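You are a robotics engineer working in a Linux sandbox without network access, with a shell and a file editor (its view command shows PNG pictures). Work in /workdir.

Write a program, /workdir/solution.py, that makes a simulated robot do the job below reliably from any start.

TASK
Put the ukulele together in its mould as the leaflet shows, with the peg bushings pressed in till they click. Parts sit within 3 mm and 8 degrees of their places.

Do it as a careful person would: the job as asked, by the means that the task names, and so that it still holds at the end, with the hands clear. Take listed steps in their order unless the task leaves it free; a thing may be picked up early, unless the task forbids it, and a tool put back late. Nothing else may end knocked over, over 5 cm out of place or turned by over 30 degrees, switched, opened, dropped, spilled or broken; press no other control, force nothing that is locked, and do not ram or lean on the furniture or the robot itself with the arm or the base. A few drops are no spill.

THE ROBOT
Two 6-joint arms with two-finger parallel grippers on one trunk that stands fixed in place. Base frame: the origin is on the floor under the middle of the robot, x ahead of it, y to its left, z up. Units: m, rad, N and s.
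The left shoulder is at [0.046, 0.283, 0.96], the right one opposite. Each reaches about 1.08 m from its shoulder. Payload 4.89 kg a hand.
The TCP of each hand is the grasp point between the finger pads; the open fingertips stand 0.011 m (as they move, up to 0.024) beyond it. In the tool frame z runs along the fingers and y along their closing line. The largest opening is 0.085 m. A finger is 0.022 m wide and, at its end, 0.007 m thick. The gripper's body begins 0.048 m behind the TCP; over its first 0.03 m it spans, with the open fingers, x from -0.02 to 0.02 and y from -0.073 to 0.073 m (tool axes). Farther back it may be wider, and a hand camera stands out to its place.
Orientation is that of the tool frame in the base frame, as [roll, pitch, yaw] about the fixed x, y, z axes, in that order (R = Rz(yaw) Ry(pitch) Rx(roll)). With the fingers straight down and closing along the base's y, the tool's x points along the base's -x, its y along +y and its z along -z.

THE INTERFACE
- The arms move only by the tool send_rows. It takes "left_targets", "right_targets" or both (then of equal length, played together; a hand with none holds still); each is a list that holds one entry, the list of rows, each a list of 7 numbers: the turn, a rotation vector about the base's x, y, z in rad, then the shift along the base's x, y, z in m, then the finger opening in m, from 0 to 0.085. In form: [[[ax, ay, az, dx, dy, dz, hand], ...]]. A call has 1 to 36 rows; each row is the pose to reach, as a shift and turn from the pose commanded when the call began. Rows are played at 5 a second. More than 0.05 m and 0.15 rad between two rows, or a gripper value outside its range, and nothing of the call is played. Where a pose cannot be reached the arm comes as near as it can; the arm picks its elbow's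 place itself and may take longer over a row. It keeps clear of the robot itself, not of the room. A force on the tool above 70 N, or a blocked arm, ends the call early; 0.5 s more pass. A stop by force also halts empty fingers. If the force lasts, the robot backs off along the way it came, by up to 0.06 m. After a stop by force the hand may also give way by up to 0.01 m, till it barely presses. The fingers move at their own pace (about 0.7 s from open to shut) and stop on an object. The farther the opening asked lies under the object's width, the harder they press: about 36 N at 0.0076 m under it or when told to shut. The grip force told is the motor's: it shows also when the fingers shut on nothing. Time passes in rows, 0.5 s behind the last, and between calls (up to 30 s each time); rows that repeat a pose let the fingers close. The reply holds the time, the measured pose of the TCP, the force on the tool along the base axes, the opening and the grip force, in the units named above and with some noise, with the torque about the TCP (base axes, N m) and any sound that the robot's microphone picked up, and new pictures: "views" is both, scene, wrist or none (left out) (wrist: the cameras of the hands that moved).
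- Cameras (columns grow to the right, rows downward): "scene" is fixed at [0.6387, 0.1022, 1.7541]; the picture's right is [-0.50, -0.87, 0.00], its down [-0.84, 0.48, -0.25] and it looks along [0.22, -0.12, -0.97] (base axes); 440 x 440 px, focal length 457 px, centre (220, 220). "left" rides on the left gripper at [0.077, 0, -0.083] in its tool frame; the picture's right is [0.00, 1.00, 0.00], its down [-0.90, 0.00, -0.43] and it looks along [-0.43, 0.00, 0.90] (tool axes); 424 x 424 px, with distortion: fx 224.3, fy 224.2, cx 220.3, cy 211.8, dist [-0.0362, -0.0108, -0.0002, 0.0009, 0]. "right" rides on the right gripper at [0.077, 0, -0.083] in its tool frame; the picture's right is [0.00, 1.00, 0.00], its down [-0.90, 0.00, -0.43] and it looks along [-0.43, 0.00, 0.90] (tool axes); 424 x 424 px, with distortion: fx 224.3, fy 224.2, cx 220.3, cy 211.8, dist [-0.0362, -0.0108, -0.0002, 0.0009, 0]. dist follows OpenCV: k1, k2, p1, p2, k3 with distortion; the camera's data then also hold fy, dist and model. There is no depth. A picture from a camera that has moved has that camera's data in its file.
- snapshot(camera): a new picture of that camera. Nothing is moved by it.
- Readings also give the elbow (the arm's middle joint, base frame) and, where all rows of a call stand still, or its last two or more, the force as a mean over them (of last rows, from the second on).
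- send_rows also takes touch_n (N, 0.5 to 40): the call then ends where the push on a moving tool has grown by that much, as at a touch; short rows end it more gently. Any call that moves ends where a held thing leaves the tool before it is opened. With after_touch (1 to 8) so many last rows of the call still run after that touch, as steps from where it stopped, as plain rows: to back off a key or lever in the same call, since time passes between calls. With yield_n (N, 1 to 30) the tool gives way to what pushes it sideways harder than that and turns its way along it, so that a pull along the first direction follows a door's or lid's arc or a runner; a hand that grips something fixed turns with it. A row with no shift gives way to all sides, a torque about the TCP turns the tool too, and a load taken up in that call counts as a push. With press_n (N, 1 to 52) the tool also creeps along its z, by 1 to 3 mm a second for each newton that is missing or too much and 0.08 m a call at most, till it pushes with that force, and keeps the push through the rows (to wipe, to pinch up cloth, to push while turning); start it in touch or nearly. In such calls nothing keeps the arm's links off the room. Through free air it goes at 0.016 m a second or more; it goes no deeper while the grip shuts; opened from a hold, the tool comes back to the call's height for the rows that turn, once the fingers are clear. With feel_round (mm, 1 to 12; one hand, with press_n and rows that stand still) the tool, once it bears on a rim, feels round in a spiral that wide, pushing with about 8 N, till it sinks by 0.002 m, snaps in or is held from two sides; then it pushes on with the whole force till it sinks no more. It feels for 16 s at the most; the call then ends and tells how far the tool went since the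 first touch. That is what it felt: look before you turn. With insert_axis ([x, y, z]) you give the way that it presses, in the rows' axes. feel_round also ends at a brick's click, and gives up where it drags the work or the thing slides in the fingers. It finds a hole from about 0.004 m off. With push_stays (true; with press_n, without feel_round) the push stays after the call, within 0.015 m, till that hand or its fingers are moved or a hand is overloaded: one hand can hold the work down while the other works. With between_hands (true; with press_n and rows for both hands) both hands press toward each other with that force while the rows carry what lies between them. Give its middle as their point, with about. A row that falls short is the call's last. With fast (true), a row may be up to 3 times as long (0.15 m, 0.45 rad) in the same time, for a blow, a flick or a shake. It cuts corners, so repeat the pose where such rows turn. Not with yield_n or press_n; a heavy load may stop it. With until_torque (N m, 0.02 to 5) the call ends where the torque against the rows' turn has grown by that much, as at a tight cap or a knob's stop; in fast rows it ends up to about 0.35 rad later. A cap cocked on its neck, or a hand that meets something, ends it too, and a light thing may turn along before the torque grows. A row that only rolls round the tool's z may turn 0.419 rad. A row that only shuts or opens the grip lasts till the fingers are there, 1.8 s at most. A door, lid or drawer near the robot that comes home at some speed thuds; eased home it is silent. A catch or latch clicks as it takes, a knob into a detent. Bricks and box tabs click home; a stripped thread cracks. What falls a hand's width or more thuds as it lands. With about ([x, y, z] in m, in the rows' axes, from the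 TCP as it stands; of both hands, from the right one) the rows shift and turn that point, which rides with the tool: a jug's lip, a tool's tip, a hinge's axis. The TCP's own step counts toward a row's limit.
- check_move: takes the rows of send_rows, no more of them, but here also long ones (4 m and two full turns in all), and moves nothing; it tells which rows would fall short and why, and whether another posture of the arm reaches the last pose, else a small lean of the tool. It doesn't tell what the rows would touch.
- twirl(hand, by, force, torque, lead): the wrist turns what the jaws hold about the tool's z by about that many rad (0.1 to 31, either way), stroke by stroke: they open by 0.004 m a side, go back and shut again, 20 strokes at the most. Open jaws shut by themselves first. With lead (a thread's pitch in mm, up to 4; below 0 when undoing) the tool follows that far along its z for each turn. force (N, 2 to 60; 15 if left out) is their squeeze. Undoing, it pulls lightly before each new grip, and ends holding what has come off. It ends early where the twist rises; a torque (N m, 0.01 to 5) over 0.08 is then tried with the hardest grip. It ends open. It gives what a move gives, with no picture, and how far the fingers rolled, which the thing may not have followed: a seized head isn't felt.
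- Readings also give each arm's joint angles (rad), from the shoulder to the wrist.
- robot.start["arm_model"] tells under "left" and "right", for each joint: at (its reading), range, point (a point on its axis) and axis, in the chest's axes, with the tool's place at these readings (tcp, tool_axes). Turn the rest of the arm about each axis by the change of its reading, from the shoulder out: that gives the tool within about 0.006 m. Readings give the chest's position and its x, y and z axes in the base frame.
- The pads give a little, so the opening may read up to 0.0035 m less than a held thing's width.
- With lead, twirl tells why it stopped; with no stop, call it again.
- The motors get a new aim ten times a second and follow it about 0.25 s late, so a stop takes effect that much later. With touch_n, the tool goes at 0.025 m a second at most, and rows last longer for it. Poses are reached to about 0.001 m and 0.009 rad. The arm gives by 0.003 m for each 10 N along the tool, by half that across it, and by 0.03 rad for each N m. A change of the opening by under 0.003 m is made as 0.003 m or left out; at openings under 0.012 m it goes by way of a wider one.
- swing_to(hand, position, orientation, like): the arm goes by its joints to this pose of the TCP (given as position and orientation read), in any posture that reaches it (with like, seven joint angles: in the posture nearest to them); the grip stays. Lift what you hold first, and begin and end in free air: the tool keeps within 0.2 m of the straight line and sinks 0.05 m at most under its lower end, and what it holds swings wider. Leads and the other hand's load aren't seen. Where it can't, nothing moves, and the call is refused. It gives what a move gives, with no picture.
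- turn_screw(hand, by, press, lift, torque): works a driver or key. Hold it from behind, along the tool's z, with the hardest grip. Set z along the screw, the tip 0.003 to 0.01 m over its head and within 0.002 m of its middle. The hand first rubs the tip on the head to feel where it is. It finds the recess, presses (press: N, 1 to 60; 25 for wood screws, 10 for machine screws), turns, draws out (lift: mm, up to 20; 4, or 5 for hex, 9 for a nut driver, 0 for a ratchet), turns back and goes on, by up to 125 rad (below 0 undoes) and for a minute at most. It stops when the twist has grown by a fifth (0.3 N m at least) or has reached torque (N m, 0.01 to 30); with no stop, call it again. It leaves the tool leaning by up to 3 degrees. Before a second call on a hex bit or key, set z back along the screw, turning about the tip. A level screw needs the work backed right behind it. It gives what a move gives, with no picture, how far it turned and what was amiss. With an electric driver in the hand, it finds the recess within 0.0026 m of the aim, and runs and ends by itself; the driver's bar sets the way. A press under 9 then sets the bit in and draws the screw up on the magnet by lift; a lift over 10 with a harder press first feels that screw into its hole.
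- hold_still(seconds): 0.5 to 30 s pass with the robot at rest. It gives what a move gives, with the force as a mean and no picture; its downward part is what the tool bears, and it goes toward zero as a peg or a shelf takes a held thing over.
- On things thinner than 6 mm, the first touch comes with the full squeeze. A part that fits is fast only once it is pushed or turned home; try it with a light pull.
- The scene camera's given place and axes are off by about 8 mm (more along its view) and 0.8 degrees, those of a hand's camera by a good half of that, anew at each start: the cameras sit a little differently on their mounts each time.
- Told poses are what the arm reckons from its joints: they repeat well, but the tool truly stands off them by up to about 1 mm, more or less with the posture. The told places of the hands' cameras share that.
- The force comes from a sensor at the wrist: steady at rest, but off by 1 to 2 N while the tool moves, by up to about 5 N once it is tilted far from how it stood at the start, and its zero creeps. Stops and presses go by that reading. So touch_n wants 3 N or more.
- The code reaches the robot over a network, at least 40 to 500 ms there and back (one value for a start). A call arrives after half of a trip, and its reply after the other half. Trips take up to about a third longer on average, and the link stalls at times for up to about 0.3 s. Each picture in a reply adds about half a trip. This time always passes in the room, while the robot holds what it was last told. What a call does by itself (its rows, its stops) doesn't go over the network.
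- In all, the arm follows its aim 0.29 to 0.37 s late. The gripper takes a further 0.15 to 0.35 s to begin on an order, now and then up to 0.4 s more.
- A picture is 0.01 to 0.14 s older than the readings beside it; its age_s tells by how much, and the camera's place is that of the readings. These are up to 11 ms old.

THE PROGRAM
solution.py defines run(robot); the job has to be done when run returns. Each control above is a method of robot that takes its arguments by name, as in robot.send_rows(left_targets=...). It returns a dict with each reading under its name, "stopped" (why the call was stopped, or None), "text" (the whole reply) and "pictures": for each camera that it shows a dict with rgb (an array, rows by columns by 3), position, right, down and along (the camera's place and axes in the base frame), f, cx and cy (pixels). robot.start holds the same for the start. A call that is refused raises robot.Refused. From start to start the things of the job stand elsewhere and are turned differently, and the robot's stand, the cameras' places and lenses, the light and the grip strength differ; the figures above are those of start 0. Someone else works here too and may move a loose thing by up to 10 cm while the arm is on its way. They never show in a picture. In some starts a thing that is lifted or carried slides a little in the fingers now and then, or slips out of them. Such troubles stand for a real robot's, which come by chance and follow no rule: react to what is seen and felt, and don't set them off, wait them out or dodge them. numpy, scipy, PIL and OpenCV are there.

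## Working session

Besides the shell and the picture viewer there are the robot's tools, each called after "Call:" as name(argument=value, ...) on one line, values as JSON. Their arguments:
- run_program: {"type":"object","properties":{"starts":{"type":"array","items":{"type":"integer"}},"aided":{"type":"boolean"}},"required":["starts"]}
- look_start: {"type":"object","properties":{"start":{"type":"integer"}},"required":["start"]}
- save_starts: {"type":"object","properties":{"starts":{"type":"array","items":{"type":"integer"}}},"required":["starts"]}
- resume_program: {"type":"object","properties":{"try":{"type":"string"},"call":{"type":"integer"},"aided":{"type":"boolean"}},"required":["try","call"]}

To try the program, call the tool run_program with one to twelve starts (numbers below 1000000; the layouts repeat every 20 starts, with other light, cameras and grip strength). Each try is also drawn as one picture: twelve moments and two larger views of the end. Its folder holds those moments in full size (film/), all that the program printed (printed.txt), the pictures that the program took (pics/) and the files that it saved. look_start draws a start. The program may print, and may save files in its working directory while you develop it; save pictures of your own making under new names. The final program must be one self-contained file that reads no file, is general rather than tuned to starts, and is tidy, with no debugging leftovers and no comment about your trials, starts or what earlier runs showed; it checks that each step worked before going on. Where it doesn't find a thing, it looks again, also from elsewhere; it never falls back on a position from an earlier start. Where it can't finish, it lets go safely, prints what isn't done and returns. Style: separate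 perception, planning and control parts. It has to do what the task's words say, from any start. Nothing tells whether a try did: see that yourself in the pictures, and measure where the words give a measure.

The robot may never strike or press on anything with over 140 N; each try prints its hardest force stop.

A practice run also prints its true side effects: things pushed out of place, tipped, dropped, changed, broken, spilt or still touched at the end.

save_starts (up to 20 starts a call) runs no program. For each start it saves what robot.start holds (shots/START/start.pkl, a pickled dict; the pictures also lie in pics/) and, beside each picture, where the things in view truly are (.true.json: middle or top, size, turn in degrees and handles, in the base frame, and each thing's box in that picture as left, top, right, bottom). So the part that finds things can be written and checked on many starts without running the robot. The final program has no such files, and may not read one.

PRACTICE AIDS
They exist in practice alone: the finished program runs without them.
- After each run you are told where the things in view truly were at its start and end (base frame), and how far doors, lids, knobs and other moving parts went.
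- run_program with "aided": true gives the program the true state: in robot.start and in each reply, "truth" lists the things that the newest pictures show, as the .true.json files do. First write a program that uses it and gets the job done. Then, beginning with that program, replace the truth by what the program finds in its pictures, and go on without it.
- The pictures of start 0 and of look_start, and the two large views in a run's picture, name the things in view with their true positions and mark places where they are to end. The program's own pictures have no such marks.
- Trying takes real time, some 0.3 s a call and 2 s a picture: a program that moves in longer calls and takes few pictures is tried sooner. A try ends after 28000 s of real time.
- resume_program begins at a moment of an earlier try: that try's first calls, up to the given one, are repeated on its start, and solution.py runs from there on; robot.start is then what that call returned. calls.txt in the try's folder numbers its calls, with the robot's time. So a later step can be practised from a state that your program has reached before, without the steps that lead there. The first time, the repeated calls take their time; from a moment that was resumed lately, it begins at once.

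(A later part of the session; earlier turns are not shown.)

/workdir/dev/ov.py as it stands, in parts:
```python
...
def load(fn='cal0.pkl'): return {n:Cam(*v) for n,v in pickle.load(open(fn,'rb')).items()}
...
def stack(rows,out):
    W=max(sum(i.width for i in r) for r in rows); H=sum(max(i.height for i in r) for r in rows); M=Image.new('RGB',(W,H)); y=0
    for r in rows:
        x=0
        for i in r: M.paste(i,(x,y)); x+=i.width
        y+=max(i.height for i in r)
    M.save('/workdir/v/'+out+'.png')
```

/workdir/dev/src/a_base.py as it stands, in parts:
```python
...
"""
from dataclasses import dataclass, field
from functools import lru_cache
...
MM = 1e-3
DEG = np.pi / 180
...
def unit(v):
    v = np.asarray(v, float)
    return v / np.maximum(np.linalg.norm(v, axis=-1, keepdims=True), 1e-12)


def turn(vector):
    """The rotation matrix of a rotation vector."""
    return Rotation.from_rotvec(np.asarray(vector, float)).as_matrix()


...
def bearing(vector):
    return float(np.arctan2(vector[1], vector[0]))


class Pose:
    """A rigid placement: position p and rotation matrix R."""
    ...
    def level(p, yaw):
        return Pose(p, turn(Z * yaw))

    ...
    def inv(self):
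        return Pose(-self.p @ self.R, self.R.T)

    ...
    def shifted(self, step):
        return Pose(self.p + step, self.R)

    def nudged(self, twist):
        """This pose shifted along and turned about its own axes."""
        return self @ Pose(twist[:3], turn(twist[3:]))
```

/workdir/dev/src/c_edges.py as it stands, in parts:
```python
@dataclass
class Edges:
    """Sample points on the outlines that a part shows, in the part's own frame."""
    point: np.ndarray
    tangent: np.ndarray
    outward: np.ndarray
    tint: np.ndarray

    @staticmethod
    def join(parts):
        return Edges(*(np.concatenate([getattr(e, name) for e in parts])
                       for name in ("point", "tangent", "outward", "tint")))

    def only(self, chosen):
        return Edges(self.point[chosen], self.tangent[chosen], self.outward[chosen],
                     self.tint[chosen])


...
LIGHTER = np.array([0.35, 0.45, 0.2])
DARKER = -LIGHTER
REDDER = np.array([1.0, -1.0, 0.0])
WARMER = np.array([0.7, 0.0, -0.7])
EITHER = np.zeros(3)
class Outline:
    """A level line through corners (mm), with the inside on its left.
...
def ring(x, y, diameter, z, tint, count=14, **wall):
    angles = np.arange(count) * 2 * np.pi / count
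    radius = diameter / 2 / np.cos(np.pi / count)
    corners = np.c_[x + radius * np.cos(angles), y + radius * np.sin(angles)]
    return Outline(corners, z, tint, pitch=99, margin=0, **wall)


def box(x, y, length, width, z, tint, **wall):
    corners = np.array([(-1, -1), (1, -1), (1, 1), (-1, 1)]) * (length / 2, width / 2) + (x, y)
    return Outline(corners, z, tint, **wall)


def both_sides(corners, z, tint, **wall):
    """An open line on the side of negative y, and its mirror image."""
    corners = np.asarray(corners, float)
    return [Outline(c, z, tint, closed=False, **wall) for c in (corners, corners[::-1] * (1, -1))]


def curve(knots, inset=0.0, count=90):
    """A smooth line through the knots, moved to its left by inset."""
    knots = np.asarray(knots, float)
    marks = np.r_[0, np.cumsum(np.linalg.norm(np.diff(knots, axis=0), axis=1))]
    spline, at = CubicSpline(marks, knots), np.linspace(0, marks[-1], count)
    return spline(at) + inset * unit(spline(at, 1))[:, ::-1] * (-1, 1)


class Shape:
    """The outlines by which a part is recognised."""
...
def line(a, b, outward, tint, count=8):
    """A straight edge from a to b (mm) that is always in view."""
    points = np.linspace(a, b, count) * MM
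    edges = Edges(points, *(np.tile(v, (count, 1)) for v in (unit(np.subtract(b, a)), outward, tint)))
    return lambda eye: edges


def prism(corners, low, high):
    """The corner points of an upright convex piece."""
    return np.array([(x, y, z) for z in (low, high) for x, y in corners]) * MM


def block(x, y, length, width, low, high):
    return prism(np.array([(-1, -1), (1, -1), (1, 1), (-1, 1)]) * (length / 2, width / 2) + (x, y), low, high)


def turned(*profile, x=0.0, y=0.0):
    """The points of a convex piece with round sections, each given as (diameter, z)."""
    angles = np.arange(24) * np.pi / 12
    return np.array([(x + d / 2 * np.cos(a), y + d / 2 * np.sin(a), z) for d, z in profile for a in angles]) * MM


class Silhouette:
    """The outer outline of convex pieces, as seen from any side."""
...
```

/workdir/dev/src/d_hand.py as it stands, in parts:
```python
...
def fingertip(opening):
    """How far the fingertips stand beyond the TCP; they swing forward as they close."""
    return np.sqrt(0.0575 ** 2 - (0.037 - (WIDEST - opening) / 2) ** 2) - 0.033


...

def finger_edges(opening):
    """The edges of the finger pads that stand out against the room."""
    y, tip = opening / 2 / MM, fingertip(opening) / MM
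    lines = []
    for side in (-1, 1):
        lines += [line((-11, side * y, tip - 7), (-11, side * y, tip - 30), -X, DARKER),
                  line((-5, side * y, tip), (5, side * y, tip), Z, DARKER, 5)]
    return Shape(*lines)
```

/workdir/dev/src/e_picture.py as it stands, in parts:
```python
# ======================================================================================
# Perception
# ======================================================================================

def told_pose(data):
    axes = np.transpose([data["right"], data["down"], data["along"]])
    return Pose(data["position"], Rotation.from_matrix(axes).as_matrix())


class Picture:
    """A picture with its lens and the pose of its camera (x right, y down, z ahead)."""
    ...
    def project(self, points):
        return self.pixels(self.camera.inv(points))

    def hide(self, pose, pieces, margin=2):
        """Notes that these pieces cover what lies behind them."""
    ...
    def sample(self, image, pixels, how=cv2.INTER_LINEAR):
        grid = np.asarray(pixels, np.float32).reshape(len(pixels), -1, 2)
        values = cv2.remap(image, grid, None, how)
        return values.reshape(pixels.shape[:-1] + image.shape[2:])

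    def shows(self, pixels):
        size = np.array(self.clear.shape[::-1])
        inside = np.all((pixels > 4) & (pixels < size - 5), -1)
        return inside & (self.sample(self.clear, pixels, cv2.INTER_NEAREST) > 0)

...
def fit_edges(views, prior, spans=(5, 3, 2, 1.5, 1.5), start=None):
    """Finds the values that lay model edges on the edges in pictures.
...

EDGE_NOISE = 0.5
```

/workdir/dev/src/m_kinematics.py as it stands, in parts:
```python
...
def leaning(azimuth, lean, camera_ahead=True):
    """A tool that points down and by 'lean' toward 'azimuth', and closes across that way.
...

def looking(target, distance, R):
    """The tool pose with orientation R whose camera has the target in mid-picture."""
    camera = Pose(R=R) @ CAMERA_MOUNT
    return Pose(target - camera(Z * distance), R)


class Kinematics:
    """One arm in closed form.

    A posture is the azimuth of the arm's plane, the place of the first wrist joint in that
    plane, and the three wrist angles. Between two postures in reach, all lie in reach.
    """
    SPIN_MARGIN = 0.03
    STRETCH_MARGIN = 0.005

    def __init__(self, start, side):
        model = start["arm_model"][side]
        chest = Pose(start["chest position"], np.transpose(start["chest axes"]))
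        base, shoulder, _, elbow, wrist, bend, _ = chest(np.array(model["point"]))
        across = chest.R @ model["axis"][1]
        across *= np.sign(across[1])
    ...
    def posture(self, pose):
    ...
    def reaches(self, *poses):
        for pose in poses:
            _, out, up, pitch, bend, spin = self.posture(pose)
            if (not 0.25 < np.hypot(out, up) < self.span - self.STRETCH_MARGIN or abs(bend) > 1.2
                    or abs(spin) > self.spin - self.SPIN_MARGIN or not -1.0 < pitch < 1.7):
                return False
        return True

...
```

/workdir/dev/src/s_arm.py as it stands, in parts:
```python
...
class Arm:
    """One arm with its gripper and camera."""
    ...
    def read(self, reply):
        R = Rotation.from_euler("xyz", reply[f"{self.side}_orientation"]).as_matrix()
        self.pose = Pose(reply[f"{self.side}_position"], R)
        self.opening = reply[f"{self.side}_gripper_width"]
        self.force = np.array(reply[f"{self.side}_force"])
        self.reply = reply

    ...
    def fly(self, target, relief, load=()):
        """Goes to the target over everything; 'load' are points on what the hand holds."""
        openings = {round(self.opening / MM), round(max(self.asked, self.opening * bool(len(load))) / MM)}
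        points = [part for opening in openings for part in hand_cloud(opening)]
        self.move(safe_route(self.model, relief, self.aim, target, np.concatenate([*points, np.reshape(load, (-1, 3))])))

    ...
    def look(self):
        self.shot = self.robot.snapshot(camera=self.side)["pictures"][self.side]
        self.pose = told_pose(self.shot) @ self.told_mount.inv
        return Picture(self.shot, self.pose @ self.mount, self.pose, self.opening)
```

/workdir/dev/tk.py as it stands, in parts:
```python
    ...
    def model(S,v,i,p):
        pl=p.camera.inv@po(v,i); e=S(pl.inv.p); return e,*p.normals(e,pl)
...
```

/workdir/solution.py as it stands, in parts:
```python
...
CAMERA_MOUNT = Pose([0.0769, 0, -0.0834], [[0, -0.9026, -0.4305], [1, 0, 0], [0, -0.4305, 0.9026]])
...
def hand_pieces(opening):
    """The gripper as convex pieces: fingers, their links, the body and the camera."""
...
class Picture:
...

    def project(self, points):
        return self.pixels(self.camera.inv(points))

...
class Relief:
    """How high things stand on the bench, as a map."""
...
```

View /workdir/v/a.png

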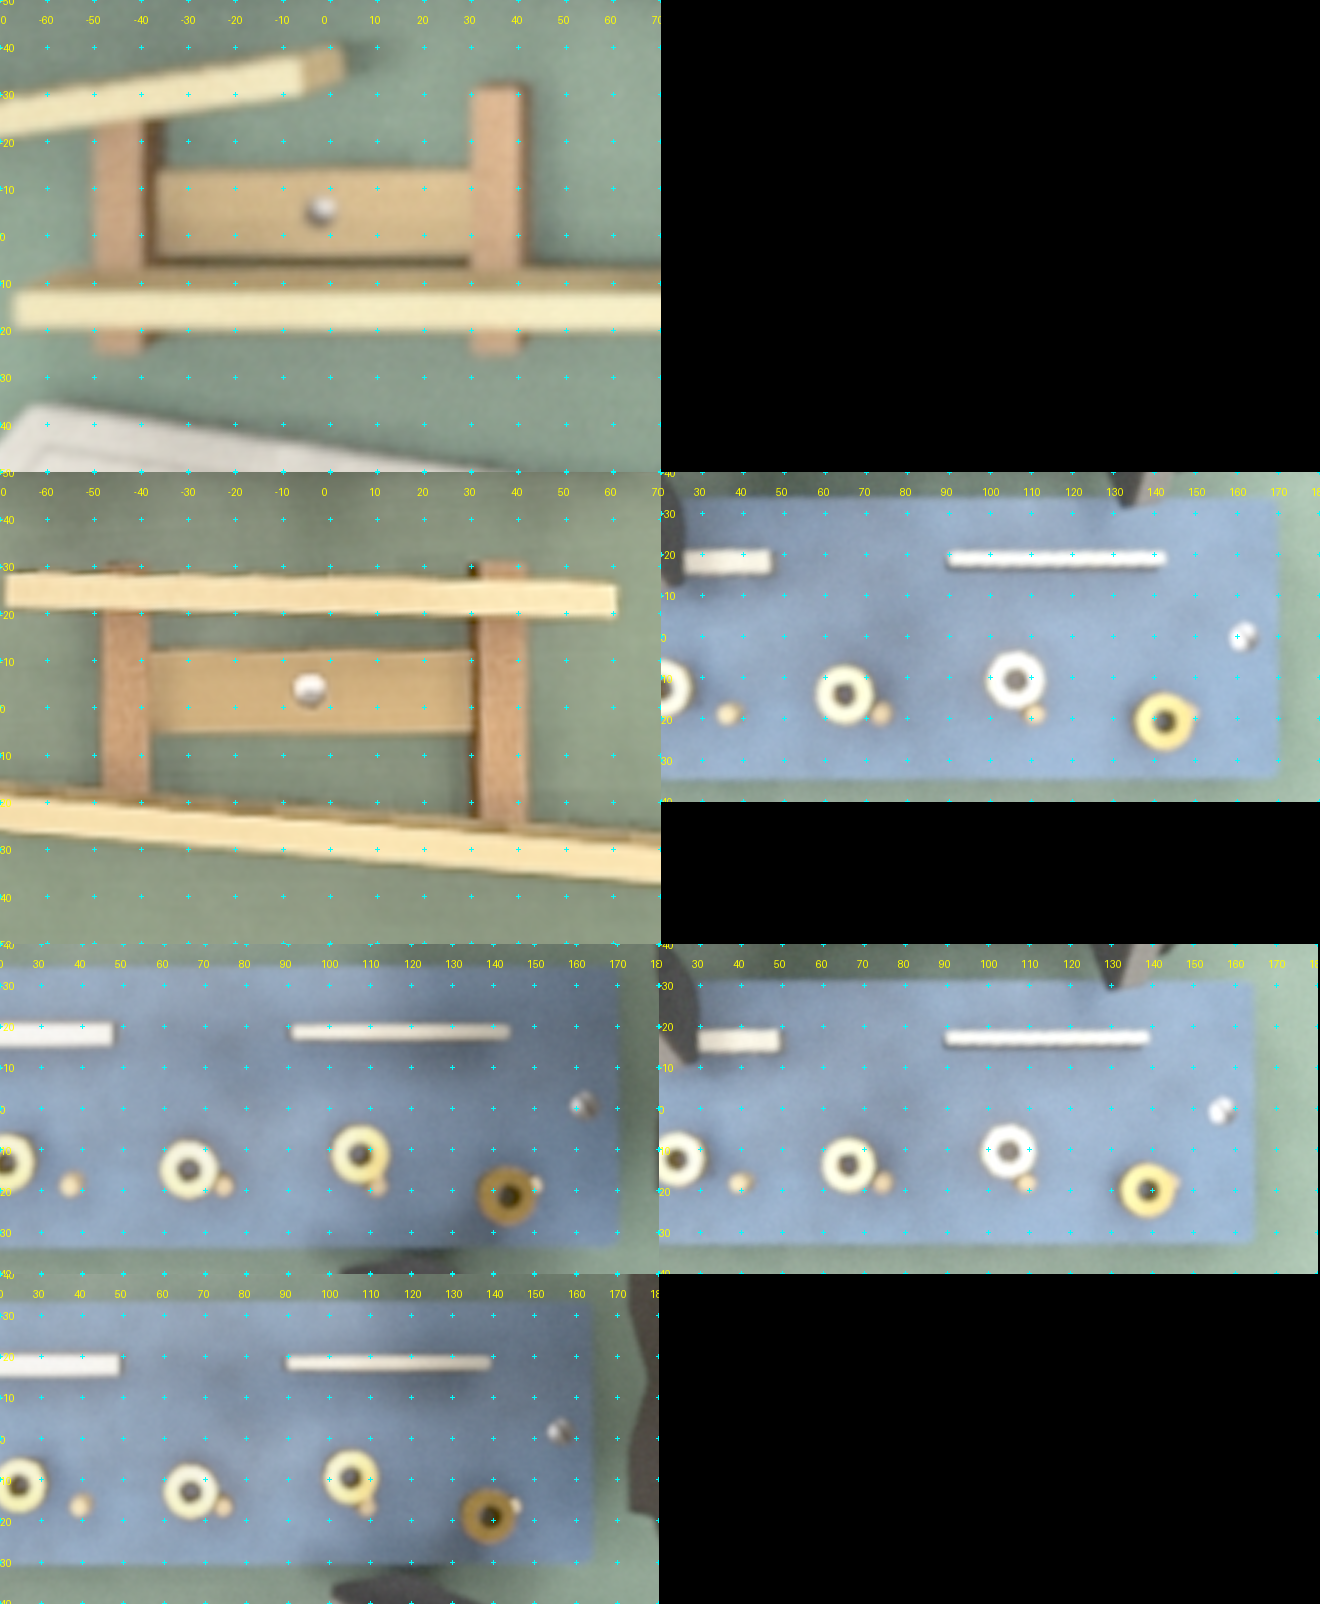

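```bash
cd /workdir/dev
python - <<'E'
import re
s=open('src/d_hand.py').read()
i=s.index('def finger_edges')
s=s[:i]+'''def finger_edges(opening):
    """The edges of the fingers that show in the hand's own camera."""
    y, tip = opening / 2 / MM, fingertip(opening) / MM
    lines = []
    for side in (-1, 1):
        for a, b, outward, tint, count in [
                ((-11, 0.08, -7), (-11, 0.08, -30), -X, DARKER, 8),
                ((-5, -0.12, -0.38), (4, -0.12, -0.38), Z, DARKER, 5),
                ((11, 1.43, -8), (11, 1.43, -33), -Y, LIGHTER, 8),
                ((11, 6.64, -18), (11, 6.64, -33), Y, LIGHTER, 8),
                ((11, 2.5, -37.5), (11, 5.8, -37.5), -Z, LIGHTER, 4)]:
            mirror = np.array([1, side, 1])
            lines.append(line(np.add(a, (0, y, tip)) * mirror, np.add(b, (0, y, tip)) * mirror,
                              outward * mirror, tint, count))
    return Shape(*lines)
'''
open('src/d_hand.py','w').write(s)
s=open('src/e_picture.py').read()
s=s.replace('''# ======================================================================================
# Perception
# ======================================================================================
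''','''

# ======================================================================================
# Perception
# ======================================================================================

EDGE_NOISE = 0.5

''').replace('\n\nEDGE_NOISE = 0.5\n\n\n','\n\nEDGE_NOISE = 0.5\n\n\n')
s=s[:s.rindex('\n\nEDGE_NOISE = 0.5')]
open('src/f_picture.py','w').write(s)
s=open('src/c_edges.py').read()
s='''

# ======================================================================================
# Drawings of the gripper and the kit
# ======================================================================================
'''+s[1:]
open('src/c_edges.py','w').write(s)
E
rm src/e_picture.py
cat > src/e_kit.py <<'E'


@dataclass
class Pinch:
    """Where a part may be held (mm). Without a closing line it is round and any will do.

    'depth' is how far below the point the fingers reach, 'gap' how much wider they come.
    """
    point: tuple
    closing: np.ndarray | None
    width: float
    depth: float
    gap: float = 9.0


@dataclass(eq=False)
class Kind:
    """The drawing of a part, with its underside at z = 0.

    'rests' are the heights (mm) above the bench at which it may stand, 'turns' the number of
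    ways round that it fits (0: any) and 'grain' the mesh (mm) on which it is searched.
    """
    name: str
    shape: Shape
    pieces: list
    pinches: list = field(default_factory=list)
    rests: tuple = (0,)
    turns: int = 1
    grain: float = 3.0

    def __post_init__(self):
        self.corners = np.concatenate(self.pieces)
        self.middle = (self.corners.min(0) + self.corners.max(0)) / 2
        self.radius = np.linalg.norm(self.corners - self.middle, axis=1).max()


def mirrored(points):
    return np.r_[points, np.asarray(points)[::-1] * (1, -1)]


# The mould, the body, the soundboard and the neck share their x and y: x runs from the neck
# joint toward the tail.
WAIST = np.array([(0.55, 0), (0.71, 15), (1.87, 31.88), (4.93, 42.54), (12.63, 53.31), (25.27, 61.23),
                  (42, 64.15), (59.9, 61.59), (77.88, 55.55), (94.01, 52.26), (110.41, 55.45),
                  (130.38, 66.26), (152.04, 77.89), (178, 82.15), (202.09, 77.72), (220.28, 65.27),
                  (232.86, 46.37), (239.81, 22.25), (240.28, 0)]) * (1, -1)
HEAD = np.array([(-289.14, 0), (-285.5, 10.18), (-281.48, 20), (-276.96, 25.92), (-266, 28.06),
                 (-240, 27.83), (-217.96, 26.29), (-209.62, 24.26), (-204.59, 20)]) * (1, -1)
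PEG_PLACES = [(x, y) for x in (-260.8, -223.85) for y in (15, -15)]
NOTCHES = [(42.88, 61), (178.81, 79)]
PIN_ROW = (21, 7, -7, -21)
BOARD, NEST, REST, RIM = 12, 37.1, 51.7, 64.3
NECK_TOP, HEAD_TOP, BRIDGE_TOP = 52.1, 49.25, 8.5


def draw_mould():
    side, lining, inner = curve(WAIST), curve(WAIST, 2.0), curve(WAIST, 7.5)
    outlines = [box(x, y, 16.5, 7.05, NEST, DARKER) for x, y in PEG_PLACES]
    outlines += [
        box(-242.33, 0, 77.2, 60.5, NEST, LIGHTER, pitch=5, margin=4),
        Outline([(23.5, -45), (23.5, 45)], RIM, LIGHTER, closed=False, pitch=4),
        Outline([(227.5, 35), (227.5, -35)], RIM, LIGHTER, closed=False, pitch=4),
        *both_sides([(12.7, 0), (12.7, -9.7), (0, -7)], RIM, LIGHTER, pitch=1.5, margin=1.5)]
    for stretch in (lining[4:21], lining[25:60], lining[64:]):
        outlines += both_sides(stretch, RIM, LIGHTER, pitch=99)
    for x, y in NOTCHES:
        for cheek in ([(x - 3.75, -y), (x - 3.75, 4 - y)], [(x + 3.75, 4 - y), (x + 3.75, -y)]):
            outlines += both_sides(cheek, RIM, LIGHTER, pitch=1, margin=0.5)
    pieces = [block(-158, 0, 274, 71, 0, BOARD),
              prism(mirrored([(-21, -35), (-13, -84), (128, -94), (257, -94)]), 0, BOARD),
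              block(-242.33, 0, 77.2, 60.5, BOARD, NEST), block(-159, 0, 24, 32, BOARD, REST),
              prism(mirrored(side[side[:, 0] < 24]), BOARD, RIM),
              prism(mirrored(side[side[:, 0] > 227]), BOARD, RIM)]
    for y in (-1, 1):
        pieces += [prism(np.r_[side[k:k + 5], inner[k:k + 5]] * (1, y), BOARD, RIM) for k in range(16, 80, 4)]
        pieces += [turned((7, BOARD), (7, 74), x=x, y=y * out) for x, out in ((11.5, 58), (95, 56.5), (221, 72))]
    return Kind("mould", Shape(*outlines), pieces)


def draw_hollow():
    """The open body as it shows from afar: red inside its pale lining."""
    inner = curve(WAIST, 7.5, 36)
    inner = mirrored(inner[(inner[:, 0] > 23.5) & (inner[:, 0] < 228)])
    return Kind("body", Shape(Outline(inner, RIM, REDDER, pitch=9)), [prism(inner, 0, RIM)], grain=4)


def draw_soundboard():
    side = curve(WAIST)
    shape = Shape(ring(82.8, 0, 43.3, 2.5, DARKER, count=40),
                  *[ring(164.3, y, 4.8, 2.5, DARKER, count=10) for y in PIN_ROW],
                  *both_sides(side[3:], 2.5, LIGHTER, pitch=99, facing="none"),
                  *both_sides([(13.4, 0), (13.4, -10.56), (0, -7.75)], 2.5, LIGHTER, pitch=2, margin=1.5, facing="none"))
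    pieces = [prism(mirrored(bout[::3]), 0, 2.5) for bout in (side[side[:, 0] < 100], side[side[:, 0] > 90])]
    pinches = []
    for outer in mirrored(side[8:12]):
        closing = unit(np.array([82.8, 0]) - outer)
        width = np.linalg.norm(np.array([82.8, 0]) - outer) - 21
        pinches.append(Pinch((*(outer + closing * width / 2), 1.25), np.r_[closing, 0], width, 4.5, 12))
    return Kind("soundboard", shape, pieces, pinches, rests=(12, 0))


def draw_neck():
    head = curve(HEAD, count=30)
    shape = Shape(*[ring(x, y, 8.3, HEAD_TOP, DARKER) for x, y in PEG_PLACES],
                  *[ring(x, 0, 3.0, NECK_TOP + 2, LIGHTER, count=10) for x in (-14.82, -170.76)],
                  *both_sides([(-190, -18.06), (0, -22.54), (0, -6), (12.07, -8.5), (12.07, 0)], NECK_TOP, REDDER,
                              facing="none", pitch=3),
                  *both_sides(head, HEAD_TOP, REDDER, facing="none", pitch=99))
    pieces = [prism(mirrored(head[::3]), 37, HEAD_TOP), block(-197.3, 0, 3.6, 35, NECK_TOP, NECK_TOP + 3),
              prism(mirrored([(-205, -18), (0, -22.54)]), 32, NECK_TOP),
              block(-20, 0, 40, 43, 0, NECK_TOP), block(6, 0, 12, 17, 0, NECK_TOP)]
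    return Kind("neck", shape, pieces, [Pinch((x, 0, NECK_TOP - 6), Y, 45 + x * 0.047, 10, 14) for x in (-115, -100)])


def draw_fretboard():
    corners = mirrored([(-114.5, -17.96), (114.5, -23.51)])
    shape = Shape(Outline(corners, 4.7, REDDER, facing="none", pitch=4),
                  *[ring(x, 0, 4.6, 4.7, LIGHTER, count=10) for x in (-35.67, -6.63, 31.15, 81.22)],
                  *[ring(x, 0, 3.5, 4.7, DARKER, count=8) for x in (-95.3, 60.68)])
    pinches = [Pinch((x, 0, 3), Y, 41.5 + x * 0.048, 3.2, 12) for x in (0, -20, 20)]
    return Kind("fretboard", shape, [prism(corners, 0, 5)], pinches, rests=(12, 0), grain=2)


def draw_bridge():
    body = block(0, 0, 24, 70, 0, BRIDGE_TOP)
    shape = Shape(Silhouette([body], REDDER, 2.5), box(-6, 0, 3.53, 50.7, BRIDGE_TOP, DARKER, pitch=3),
                  *[ring(5.55, y, 5.1, BRIDGE_TOP, -REDDER, count=10) for y in PIN_ROW],
                  *[ring(0, y, 3.5, BRIDGE_TOP, -REDDER, count=8) for y in (-30, 30)])
    pinches = [Pinch((0, 0, 5.5), X, 24, 4.2), Pinch((0, 0, 5.5), Y, 70, 4.2)]
    return Kind("bridge", shape, [body], pinches, rests=(0, 14), grain=1.5)


def draw_bar(name, width, length, height, tint, pinches, **more):
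    body = block(0, 0, width, length, 0, height)
    return Kind(name, Shape(Silhouette([body], tint, min(2.5, width / 2.5))), [body], pinches, turns=2, **more)


def draw_brace(name, length):
    pinches = [Pinch((0, y, 8), X, 7, 6.3) for y in (0, -20, 20, -40, 40)]
    return draw_bar(name, 7, length, 11.7, WARMER, pinches, rests=(8, 0), grain=2)


def draw_peg():
    pieces = [block(0, 0, 16, 6.4, 0, 12.5), turned((13.1, 12.5), (13.1, 27.1)), turned((5, 27.1), (5, 50.6))]
    shape = Shape(Silhouette(pieces[1:], EITHER), ring(0, 0, 13.1, 27.1, WARMER), ring(0, 0, 3, 50.6, LIGHTER, count=8))
    return Kind("tuning peg", shape, pieces, [Pinch((0, 0, 21), None, 13.1, 7)], rests=(4, 0), turns=2, grain=1.2)


def draw_bushing():
    pieces = [turned((7.8, 0), (7.8, 6.8)), turned((12.4, 6.8), (12.4, 9.7))]
    shape = Shape(Silhouette(pieces, WARMER), ring(0, 0, 5.6, 9.7, DARKER, count=12))
    return Kind("peg bushing", shape, pieces, [Pinch((0, 0, 8.2), None, 12.4, 3.5, 7)], rests=(14, 0), turns=0, grain=1.2)


def draw_pin():
    egg = [(7.8 * np.sqrt(1 - t * t), 25.5 + 5.5 * t) for t in (-0.85, -0.7, -0.4, 0, 0.4, 0.7, 0.88)]
    pieces = [turned((4.2, 0), (4.5, 21)), turned(*egg)]
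    shape = Shape(Silhouette(pieces, DARKER), ring(0, 0, 2.8, 30.3, LIGHTER, count=8))
    return Kind("bridge pin", shape, pieces, [Pinch((0, 0, 25.5), None, 7.8, 5)], rests=(4,), turns=0, grain=1.0)


def draw_tray():
    posts = [(x, 18) for x in (38, 74, 110, 146)]
    shape = Shape(box(0, 0, 341, 68, 14, np.array([0, -1.0, 1.0]), pitch=8, facing="none"),
                  *[ring(x, y, 4.5, 20, WARMER, count=8) for x, y in posts])
    return Kind("tray", shape, [block(0, 0, 341, 68, 0, 14), *[turned((5, 14), (5, 21), x=x, y=y) for x, y in posts]], grain=2)


def draw_rack():
    shape = Shape(*[box(x, 0, 10, 56, 8, REDDER, pitch=3) for x in (-40, 40)], box(0, 0, 70, 18, 4, WARMER, pitch=4))
    return Kind("rack", shape, [block(-40, 0, 10, 56, 0, 8), block(40, 0, 10, 56, 0, 8), block(0, 0, 70, 18, 0, 4)],
                turns=2, grain=2)


MOULD, HOLLOW, TRAY, RACK = draw_mould(), draw_hollow(), draw_tray(), draw_rack()
SOUNDBOARD, NECK, FRETBOARD, BRIDGE = draw_soundboard(), draw_neck(), draw_fretboard(), draw_bridge()
SHORT_BRACE, LONG_BRACE = draw_brace("short brace", 122), draw_brace("long brace", 158)
PEG, BUSHING, PIN = draw_peg(), draw_bushing(), draw_pin()
NUT = draw_bar("nut", 4.8, 35.5, 9.5, LIGHTER, [Pinch((0, 0, 7.3), X, 4.8, 3)], rests=(11, 0), grain=1.2)
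SADDLE = draw_bar("saddle", 3, 49.6, 11.3, LIGHTER, [Pinch((0, 0, 8.8), X, 3, 3.6)], rests=(11, 0), grain=1.2)
E
cat > src/g_search.py <<'E'


def refit(shape, pose, pivot, pictures, prior, spans=(4, 2.5, 1.5, 1.5), start=None):
    """Moves the pose about the pivot's axes till the shape lies on its edges in the pictures."""
    local = pivot.inv @ pose
    views = [(picture, shape, lambda twist, eye=picture.camera.inv: eye @ pivot.nudged(twist) @ local)
             for picture in pictures]
    fit = fit_edges(views, prior, spans, start)
    return pivot.nudged(fit.values) @ local, fit


def sureness(across, up, tilt, yaw):
    """A prior for refit, from millimetres and degrees."""
    return np.array([across * MM, across * MM, up * MM, tilt * DEG, tilt * DEG, yaw * DEG])


class Chart:
    """The edges of some pictures, laid onto level planes over a rectangle of the bench."""

    def __init__(self, pictures, low, high, grain):
        self.pictures, self.low, self.grain = pictures, np.array(low[:2]), grain
        xs, ys = (np.arange(a, b, grain) for a, b in zip(low[:2], high[:2]))
        self.cells = np.stack(np.meshgrid(xs, ys), -1)
        self.planes, self.slopes = {}, {}

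    def plane(self, level):
        """Each picture's log colours on this plane, with how well it sees each cell."""
        if level not in self.planes:
            coarse = np.dstack([self.cells[::4, ::4], np.full(self.cells[::4, ::4].shape[:2], level)])
            self.planes[level] = []
            for picture in self.pictures:
                sight = picture.camera.p - coarse
                maps = np.dstack([picture.project(coarse), unit(sight)[..., 2] ** 4]).astype(np.float32)
                maps = cv2.warpAffine(maps, np.array([[4.0, 0, 0], [0, 4, 0]]), self.cells.shape[1::-1],
                                      borderMode=cv2.BORDER_REPLICATE)
                weight = picture.shows(maps[..., :2]) * maps[..., 2]
                if weight.any():
                    blur = 0.4 * self.grain * picture.focal[0] / abs(sight[0, 0, 2])
                    colours = picture.sample(cv2.GaussianBlur(picture.log, (0, 0), blur), maps[..., :2])
                    self.planes[level].append((colours, weight))
        return self.planes[level]

    def slope(self, level, tint):
        """The direction in which the tint falls off on this plane, of length near 1 at an edge."""
        if (level, tint) not in self.slopes:
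            total, weights = np.zeros((2, *self.cells.shape[:2]), np.float32), 0.02
            for colours, weight in self.plane(level):
                grey = colours @ np.float32(tint)
                fall = np.array([cv2.Sobel(grey, cv2.CV_32F, *way, scale=-1 / 8) for way in ((1, 0), (0, 1))])
                total += fall * (weight / (np.hypot(*fall) + 0.025))
                weights = weights + weight
            self.slopes[level, tint] = total / weights
        return self.slopes[level, tint]


def search(pictures, kind, stances, low, high, count=1):
    """The likeliest poses of a part whose middle lies between two corners, with their scores.

    A stance is a pose of the part with its middle over the origin; it is tried at every turn.
    """
    grain = kind.grain * MM
    pad = int(kind.radius / grain) + 2
    chart = Chart(pictures, np.subtract(low, pad * grain), np.add(high, pad * grain), grain)
    rows, columns = np.array(chart.cells.shape[:2]) - 2 * pad
    best, choice, tried = np.full((rows, columns), -1, np.float32), np.zeros((rows, columns), int), []
    for stance in stances:
        edges = kind.shape(stance.inv(stance.p * Z + Z))
        edges = edges.only(edges.tint.any(1))
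        edges = edges.only(slice(None, None, len(edges.point) // 90 + 1))
        points, normals = stance(edges.point), unit(edges.outward @ stance.R.T * (1, 1, 0))
        slopes = [chart.slope(round(z / 0.003) * 0.003, tuple(tint)) for z, tint in zip(points[:, 2], edges.tint)]
        arm = np.hypot(*points[:, :2].T).max()
        is_round = arm < 0.008
        span = 2 * np.pi / (kind.turns or 1) if stance.tilt < 0.1 else 2 * np.pi
        for yaw in [0.0] if is_round else np.arange(0, span, 1.4 * grain / arm):
            spin = Pose.level((0, 0, 0), yaw)
            score = np.zeros((rows, columns), np.float32)
            for (i, j, _), normal, slope in zip(np.rint(spin(points) / grain).astype(int) + pad, spin(normals), slopes):
                for axis in (0, 1):
                    cv2.scaleAdd(slope[axis, j:j + rows, i:i + columns], normal[axis] / len(points), score, score)
            choice[score > best] = len(tried)
            np.maximum(best, score, out=best)
            tried.append(spin @ stance)
    found = []
    for _ in range(count):
        row, column = np.unravel_index(best.argmax(), best.shape)
        place = chart.cells[row + pad, column + pad]
        found.append((float(best[row, column]), tried[choice[row, column]].shifted(np.r_[place, 0])))
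        cv2.circle(best, (int(column), int(row)), int(min(kind.radius, 0.009) / grain) + 1, -1, -1)
    return found


def standing(kind, height, R=np.eye(3)):
    """The stance of a part that is turned by R and rests at this height."""
    return Pose(np.r_[-(R @ kind.middle)[:2], height - (kind.corners @ R[2]).min()], R)


def pivot_of(kind, pose):
    """Level axes at the part's middle."""
    return Pose.level(pose(kind.middle), bearing(pose.R[:, 1]) - np.pi / 2)


def find_mould(scene):
    """The pose of the mould, roughly, from the scene camera's picture."""
    eye, along = scene.camera.p, scene.camera.R[:, 2]
    found = []
    for height in np.arange(0.55, 0.96, 0.05):
        middle = eye + along * (height - eye[2]) / along[2]
        found += search([scene], HOLLOW, [standing(HOLLOW, height)], middle - 0.4, middle + 0.4)
    pose = max(found, key=lambda entry: entry[0])[1]
    ray = unit(pose(HOLLOW.middle) - eye)
    tries = [pose.shifted(ray * step) for step in np.arange(-0.06, 0.061, 0.02)]
    fits = [refit(MOULD.shape, start, pivot_of(HOLLOW, start), [scene], sureness(15, 20, 0, 3), (3, 2, 1.5, 1))
            for start in tries]
    return max(fits, key=lambda entry: entry[1].match)
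E
cat > t1.py <<'E'
from tk import *
import time
for k in range(20):
    s=pickle.load(open(f'../shots/{k}/start.pkl','rb')); d=s['pictures']['scene']; p=Picture(d,told_pose(d)); t=time.time()
    pose,fit=find_mould(p); print(k,pose.p*1e3-[960,-5,740],round(pose.yaw/DEG,1),round(fit.match,2),fit.seen,round(time.time()-t,1))
E
python t1.py
```

```text
Traceback (most recent call last):
  File "/workdir/dev/t1.py", line 1, in <module>
    from tk import *
  File "/workdir/dev/tk.py", line 3, in <module>
    for f in sorted(glob.glob('/workdir/dev/src/*.py')): exec(compile(open(f).read(),f,'exec'))
                                                         ~~~~^^^^^^^^^^^^^^^^^^^^^^^^^^^^^^^^^^
  File "/workdir/dev/src/e_kit.py", line 175, in <module>
    MOULD, HOLLOW, TRAY, RACK = draw_mould(), draw_hollow(), draw_tray(), draw_rack()
                                ~~~~~~~~~~^^
  File "/workdir/dev/src/e_kit.py", line 58, in draw_mould
    outlines = [box(x, y, 16.5, 7.05, NEST, DARKER) for x, y in PEG_PLACES]
                ~~~^^^^^^^^^^^^^^^^^^^^^^^^^^^^^^^^
  File "/workdir/dev/src/c_edges.py", line 75, in box
    return Outline(corners, z, tint, **wall)
  File "/workdir/dev/src/c_edges.py", line 52, in __init__
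    self.edges = Edges(np.c_[points, np.full(len(points), z)] * MM, tangents,
                 ~~~~~^^^^^^^^^^^^^^^^^^^^^^^^^^^^^^^^^^^^^^^^^^^^^^^^^^^^^^^
TypeError: Edges() takes no arguments
```

```bash
cd /workdir/dev; head -12 src/c_edges.py; sed -i '0,/^dataclass/s//@dataclass/' src/c_edges.py; python - <<'E'
s=open('src/c_edges.py').read()
i=s.index('class Edges'); 
s='''

# ======================================================================================
# Drawings of the gripper and the kit
# ======================================================================================

@dataclass
'''+s[i:]
open('src/c_edges.py','w').write(s)
E
tail -5 src/a_base.py; python t1.py
```

```text
# ======================================================================================
# Drawings of the gripper and the kit
# ======================================================================================
dataclass
class Edges:
    """Sample points on the outlines that a part shows, in the part's own frame."""
    point: np.ndarray
    tangent: np.ndarray
    outward: np.ndarray
    tint: np.ndarray
    def nudged(self, twist):
        """This pose shifted along and turned about its own axes."""
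        return self @ Pose(twist[:3], turn(twist[3:]))


0 [ 3.51 -8.19 -3.05] -90.1 0.99 363 1.4
1 [  8.79 -19.99 -10.35] -89.4 0.98 363 1.4
2 [-10.53   1.39 -23.16] -90.1 0.71 363 1.4
3 [ -5.04 -10.71   3.2 ] -89.5 1.0 363 1.3
4 [ 7.12 -3.58 -7.48] -89.9 1.0 363 1.3
5 [  6.89 -11.42  -5.36] -89.8 1.0 363 1.3
6 [  0.09 -19.65   4.06] -90.1 1.0 363 1.4
7 [18.26  3.25  1.67] -89.8 1.0 363 1.5
8 [ 8.33  8.87 -3.63] -90.3 1.0 363 1.4
9 [  1.07 -16.15   6.78] -89.6 1.0 363 1.6
10 [-0.35  4.83 -5.36] -89.5 1.0 363 1.3
11 [-3.73  7.33  2.12] -90.3 0.99 363 1.3
12 [-4.83 -3.32 -0.91] -89.1 1.0 363 1.4
13 [-8.76 -0.27  1.04] -90.2 0.98 363 1.3
14 [ -9.35 -16.4   -5.98] -90.0 1.0 363 1.4
15 [-15.06  -8.75   0.92] -91.1 1.0 363 1.3
16 [-4.2  -5.54 -4.84] -89.5 1.0 363 1.4
17 [-11.14   8.85  -2.91] -89.7 1.0 363 1.4
18 [-15.96  14.65 -12.93] -90.3 0.99 363 1.4
19 [  8.7   -7.27 -13.99] -89.0 0.99 363 1.3
```

```bash
cd /workdir/dev; df -h /workdir | tail -1; python - <<'E'
s=open('src/m_kinematics.py').read()
a=s.index('def looking'); b=s.index('class Kinematics')
s=s[:a]+'''def looking(target, distance, R):
    """The tool pose with orientation R whose camera sees the target clear above the fingers."""
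    camera = Pose(R=R) @ CAMERA_MOUNT
    return Pose(target - camera(unit([0, -0.27, 1]) * distance), R)


'''+s[b:]
s=s.replace('SPIN_MARGIN = 0.03','SPIN_MARGIN = 0.02')
s+='''

def vantage(model, target, distance, swing=-22 * DEG):
    """A tool pose in reach that looks at the target as steeply as may be, or None.

    The tool is swung out of the arm's plane, since the wrist's spin ends in that plane.
    """
    for lean in np.arange(10, 62, 3) * DEG:
        pose = looking(target, distance, leaning(bearing(target - model.base) + swing, lean))
        if model.reaches(pose):
            return pose
    return None
'''
open('src/m_kinematics.py','w').write(s)
s=open('src/f_picture.py').read()
s=s.replace('''    def project(self, points):''','''    def aim(self, mount):
        """Places the camera of a hand's picture on its mount, and hides the hand."""
        self.camera = self.tool @ mount
        self.clear[:] = 1
        self.hide(self.tool, hand_pieces(self.opening))

    def project(self, points):''')
open('src/f_picture.py','w').write(s)
E
cat > src/h_bench.py <<'E'


def fit_fingers(pictures):
    """How a hand's camera sits, from the look of its fingers alone, as a twist of the mount."""
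    views = [(picture, finger_edges(picture.opening), lambda twist: CAMERA_MOUNT.nudged(twist).inv)
             for picture in pictures]
    starts = [np.r_[x, y, z, 0, 0, 0] * MM for x in (-3, 0, 3) for y in (-3, 0, 3) for z in (-14, -7, 0, 7)]
    fits = [fit_edges(views, MOUNT_PRIOR, (4, 3, 2, 1.5), start) for start in starts]
    return max(fits, key=lambda fit: fit.match).values


MOUNT_PRIOR = np.array([4, 4, 8, 7, 7, 7]) * MM


def calibrate(pictures, mould):
    """Finds how a hand's camera sits, and where the mould stands, from several views of it."""
    fingers = [picture.uncovered() for picture in pictures[:3]]
    twist = fit_fingers(fingers[:2])
    for picture in pictures:
        picture.aim(CAMERA_MOUNT.nudged(twist))
    middle = mould(MOULD.middle)
    stances = [standing(MOULD, mould.p[2] + step) for step in np.arange(-30, 31, 7.5) * MM]
    mould = search(pictures, MOULD, stances, middle - 0.045, middle + 0.045, yaws=mould.yaw + np.arange(-4, 4.1, 0.5) * DEG)[0][1]
    views = [(picture, finger_edges(picture.opening), lambda v: CAMERA_MOUNT.nudged(v[:6]).inv) for picture in fingers]
    views += [(picture, MOULD.shape,
               lambda v, tool=picture.tool: (tool @ CAMERA_MOUNT.nudged(v[:6])).inv @ mould.nudged(v[6:]))
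              for picture in pictures]
    fit = fit_edges(views, np.r_[MOUNT_PRIOR, sureness(5, 5, 0.03, 1)], (6, 4, 3, 2, 1.5, 1.5), np.r_[twist, np.zeros(6)])
    found = mould.nudged(fit.values[6:])
    return CAMERA_MOUNT.nudged(fit.values[:6]), Pose.level(found.p, found.yaw), fit
E
python - <<'E'
s=open('src/f_picture.py').read()
s=s.replace('''    def project(self, points):''','''    def uncovered(self):
        """A copy in which nothing is hidden."""
        other = copy(self)
        other.clear = np.ones_like(self.clear)
        return other

    def project(self, points):''')
open('src/f_picture.py','w').write(s)
s=open('src/a_base.py').read()
s=s.replace('from dataclasses','from copy import copy\nfrom dataclasses')
open('src/a_base.py','w').write(s)
s=open('src/g_search.py').read()
s=s.replace("low, high, count=1):","low, high, count=1, yaws=None):").replace("it is tried at every turn.","it is tried at the given\n    yaws, else at all.")
s=s.replace('''        is_round = arm < 0.008
''','').replace('''        for yaw in [0.0] if is_round else np.arange(0, span, 1.4 * grain / arm):
''','''        every = np.arange(0, span, 1.4 * grain / arm) if arm > 0.008 else [0.0]
        for yaw in every if yaws is None else yaws:
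''')
open('src/g_search.py','w').write(s)
s=open('src/s_arm.py').read()
s=s.replace('''        self.shot = self.robot.snapshot(camera=self.side)["pictures"][self.side]
        self.pose = told_pose(self.shot) @ self.told_mount.inv
        return Picture(self.shot, self.pose @ self.mount, self.pose, self.opening)''','''        shot = self.robot.snapshot(camera=self.side)["pictures"][self.side]
        self.pose = told_pose(shot) @ self.told_mount.inv
        picture = Picture(shot, None, self.pose, self.opening)
        picture.aim(self.mount)
        return picture''')
open('src/s_arm.py','w').write(s)
E
cat > rec.py <<'E'


# ---- dev: recorder
import pickle, time, traceback
np.set_printoptions(suppress=True, linewidth=200, precision=2)
class Recorder:
    def __init__(self, robot):
        self.robot, self.start, self.Refused, self.log = robot, robot.start, robot.Refused, []
    def __getattr__(self, name):
        def call(**kw):
            reply = getattr(self.robot, name)(**kw)
            self.log.append((name, kw, reply)); return reply
        return call
    def save(self):
        pickle.dump((self.start, self.log), open('log.pkl', 'wb'))
E
cat > x2.py <<'E'
SURVEY = {"left": [(-280, -190), (-270, 10), (-125, 60), (30, 0), (-70, -200)],
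          "right": [(190, -190), (175, 10), (55, -10), (50, -215)]}
def run(robot):
    robot = Recorder(robot)
    try:
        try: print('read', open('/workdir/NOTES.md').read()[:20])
        except Exception as e: print('noread', e)
        d = robot.start["pictures"]["scene"]
        mould, fit = find_mould(Picture(d, told_pose(d)))
        relief = Relief(mould.p[2] + 0.095, [])
        for side in ("left", "right"):
            arm = Arm(robot, side); home = arm.aim; pics = []
            for u, v in SURVEY[side]:
                pose = vantage(arm.model, mould(np.array([u, v, 25]) * MM), 0.23)
                arm.fly(pose, relief); pics.append(arm.look())
                print(side, u, v, round(np.arccos(-pose.R[2, 2]) / DEG), arm.reply['t'])
            arm.fly(vantage(arm.model, arm.model.base + [0.55, 0, -0.18], 0.3), relief)
            mount, mould, fit = calibrate(pics, mould)
            print(fit.values[:6] * 1e3, mould.p * 1e3, mould.yaw / DEG, fit.match, fit.spread * 1e3)
    except Exception:
        traceback.print_exc()
    robot.save()
E
cat > build.sh <<'E'
#!/bin/bash
# build.sh [experiment.py] : concatenates src into solution.py; an experiment file replaces run()
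cd /workdir/dev; if [ -n "$1" ]; then cat src/*.py rec.py "$@"; else cat src/*.py; fi > ../solution.py; python -m py_compile ../solution.py && rm -rf ../__pycache__; wc -l ../solution.py
E
./build.sh x2.py; cat > t2.py <<'E'
from tk import *
exec(open('x2.py').read())
s=pickle.load(open(f'../shots/0/start.pkl','rb')); mould=Pose.level((.96,-.005,.74),-np.pi/2)
for side in SURVEY:
    m=Kinematics(s,side)
    for u,v in SURVEY[side]:
        p=vantage(m,mould(np.array([u,v,25])*MM),.23); print(side,u,v,p.p,np.arccos(-p.R[2,2])/DEG,m.posture(p))
    p=vantage(m,m.base+[.55,0,-.18],.3); print(p.p,m.posture(p))
E
python t2.py
```

```text
/dev/vda        252G  1.6G   80G   2% /
1043 ../solution.py
left -280 -190 [0.72 0.31 0.9 ] 9.999999999999975 [ 0.07  0.52  0.16  0.14 -0.11 -2.49]
left -270 10 [0.92 0.3  0.9 ] 9.999999999999975 [ 0.04  0.72  0.16  0.15 -0.1  -2.56]
left -125 60 [0.97 0.16 0.9 ] 13.000000000000025 [-0.1   0.79  0.15  0.19 -0.12 -2.57]
left 30 0 [0.92 0.02 0.9 ] 13.000000000000025 [-0.27  0.79  0.15  0.19 -0.12 -2.57]
left -70 -200 [0.72 0.11 0.9 ] 10.000000000000012 [-0.22  0.58  0.16  0.14 -0.1  -2.51]
[0.56 0.44 0.98] [ 0.38  0.34  0.25  0.13 -0.12 -2.39]
right 190 -190 [ 0.71 -0.19  0.9 ] 10.000000000000012 [ 0.16  0.54  0.16  0.17 -0.04 -2.91]
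right 175 10 [ 0.91 -0.17  0.9 ] 9.999999999999902 [ 0.14  0.74  0.16  0.17 -0.05 -2.88]
right 55 -10 [ 0.89 -0.06  0.9 ] 9.999999999999975 [ 0.27  0.76  0.16  0.17 -0.05 -2.87]
right 50 -215 [ 0.69 -0.06  0.9 ] 10.000000000000012 [ 0.35  0.57  0.16  0.17 -0.04 -2.9 ]
[ 0.56 -0.4   0.98] [-0.21  0.34  0.25  0.17 -0.03 -2.97]
```

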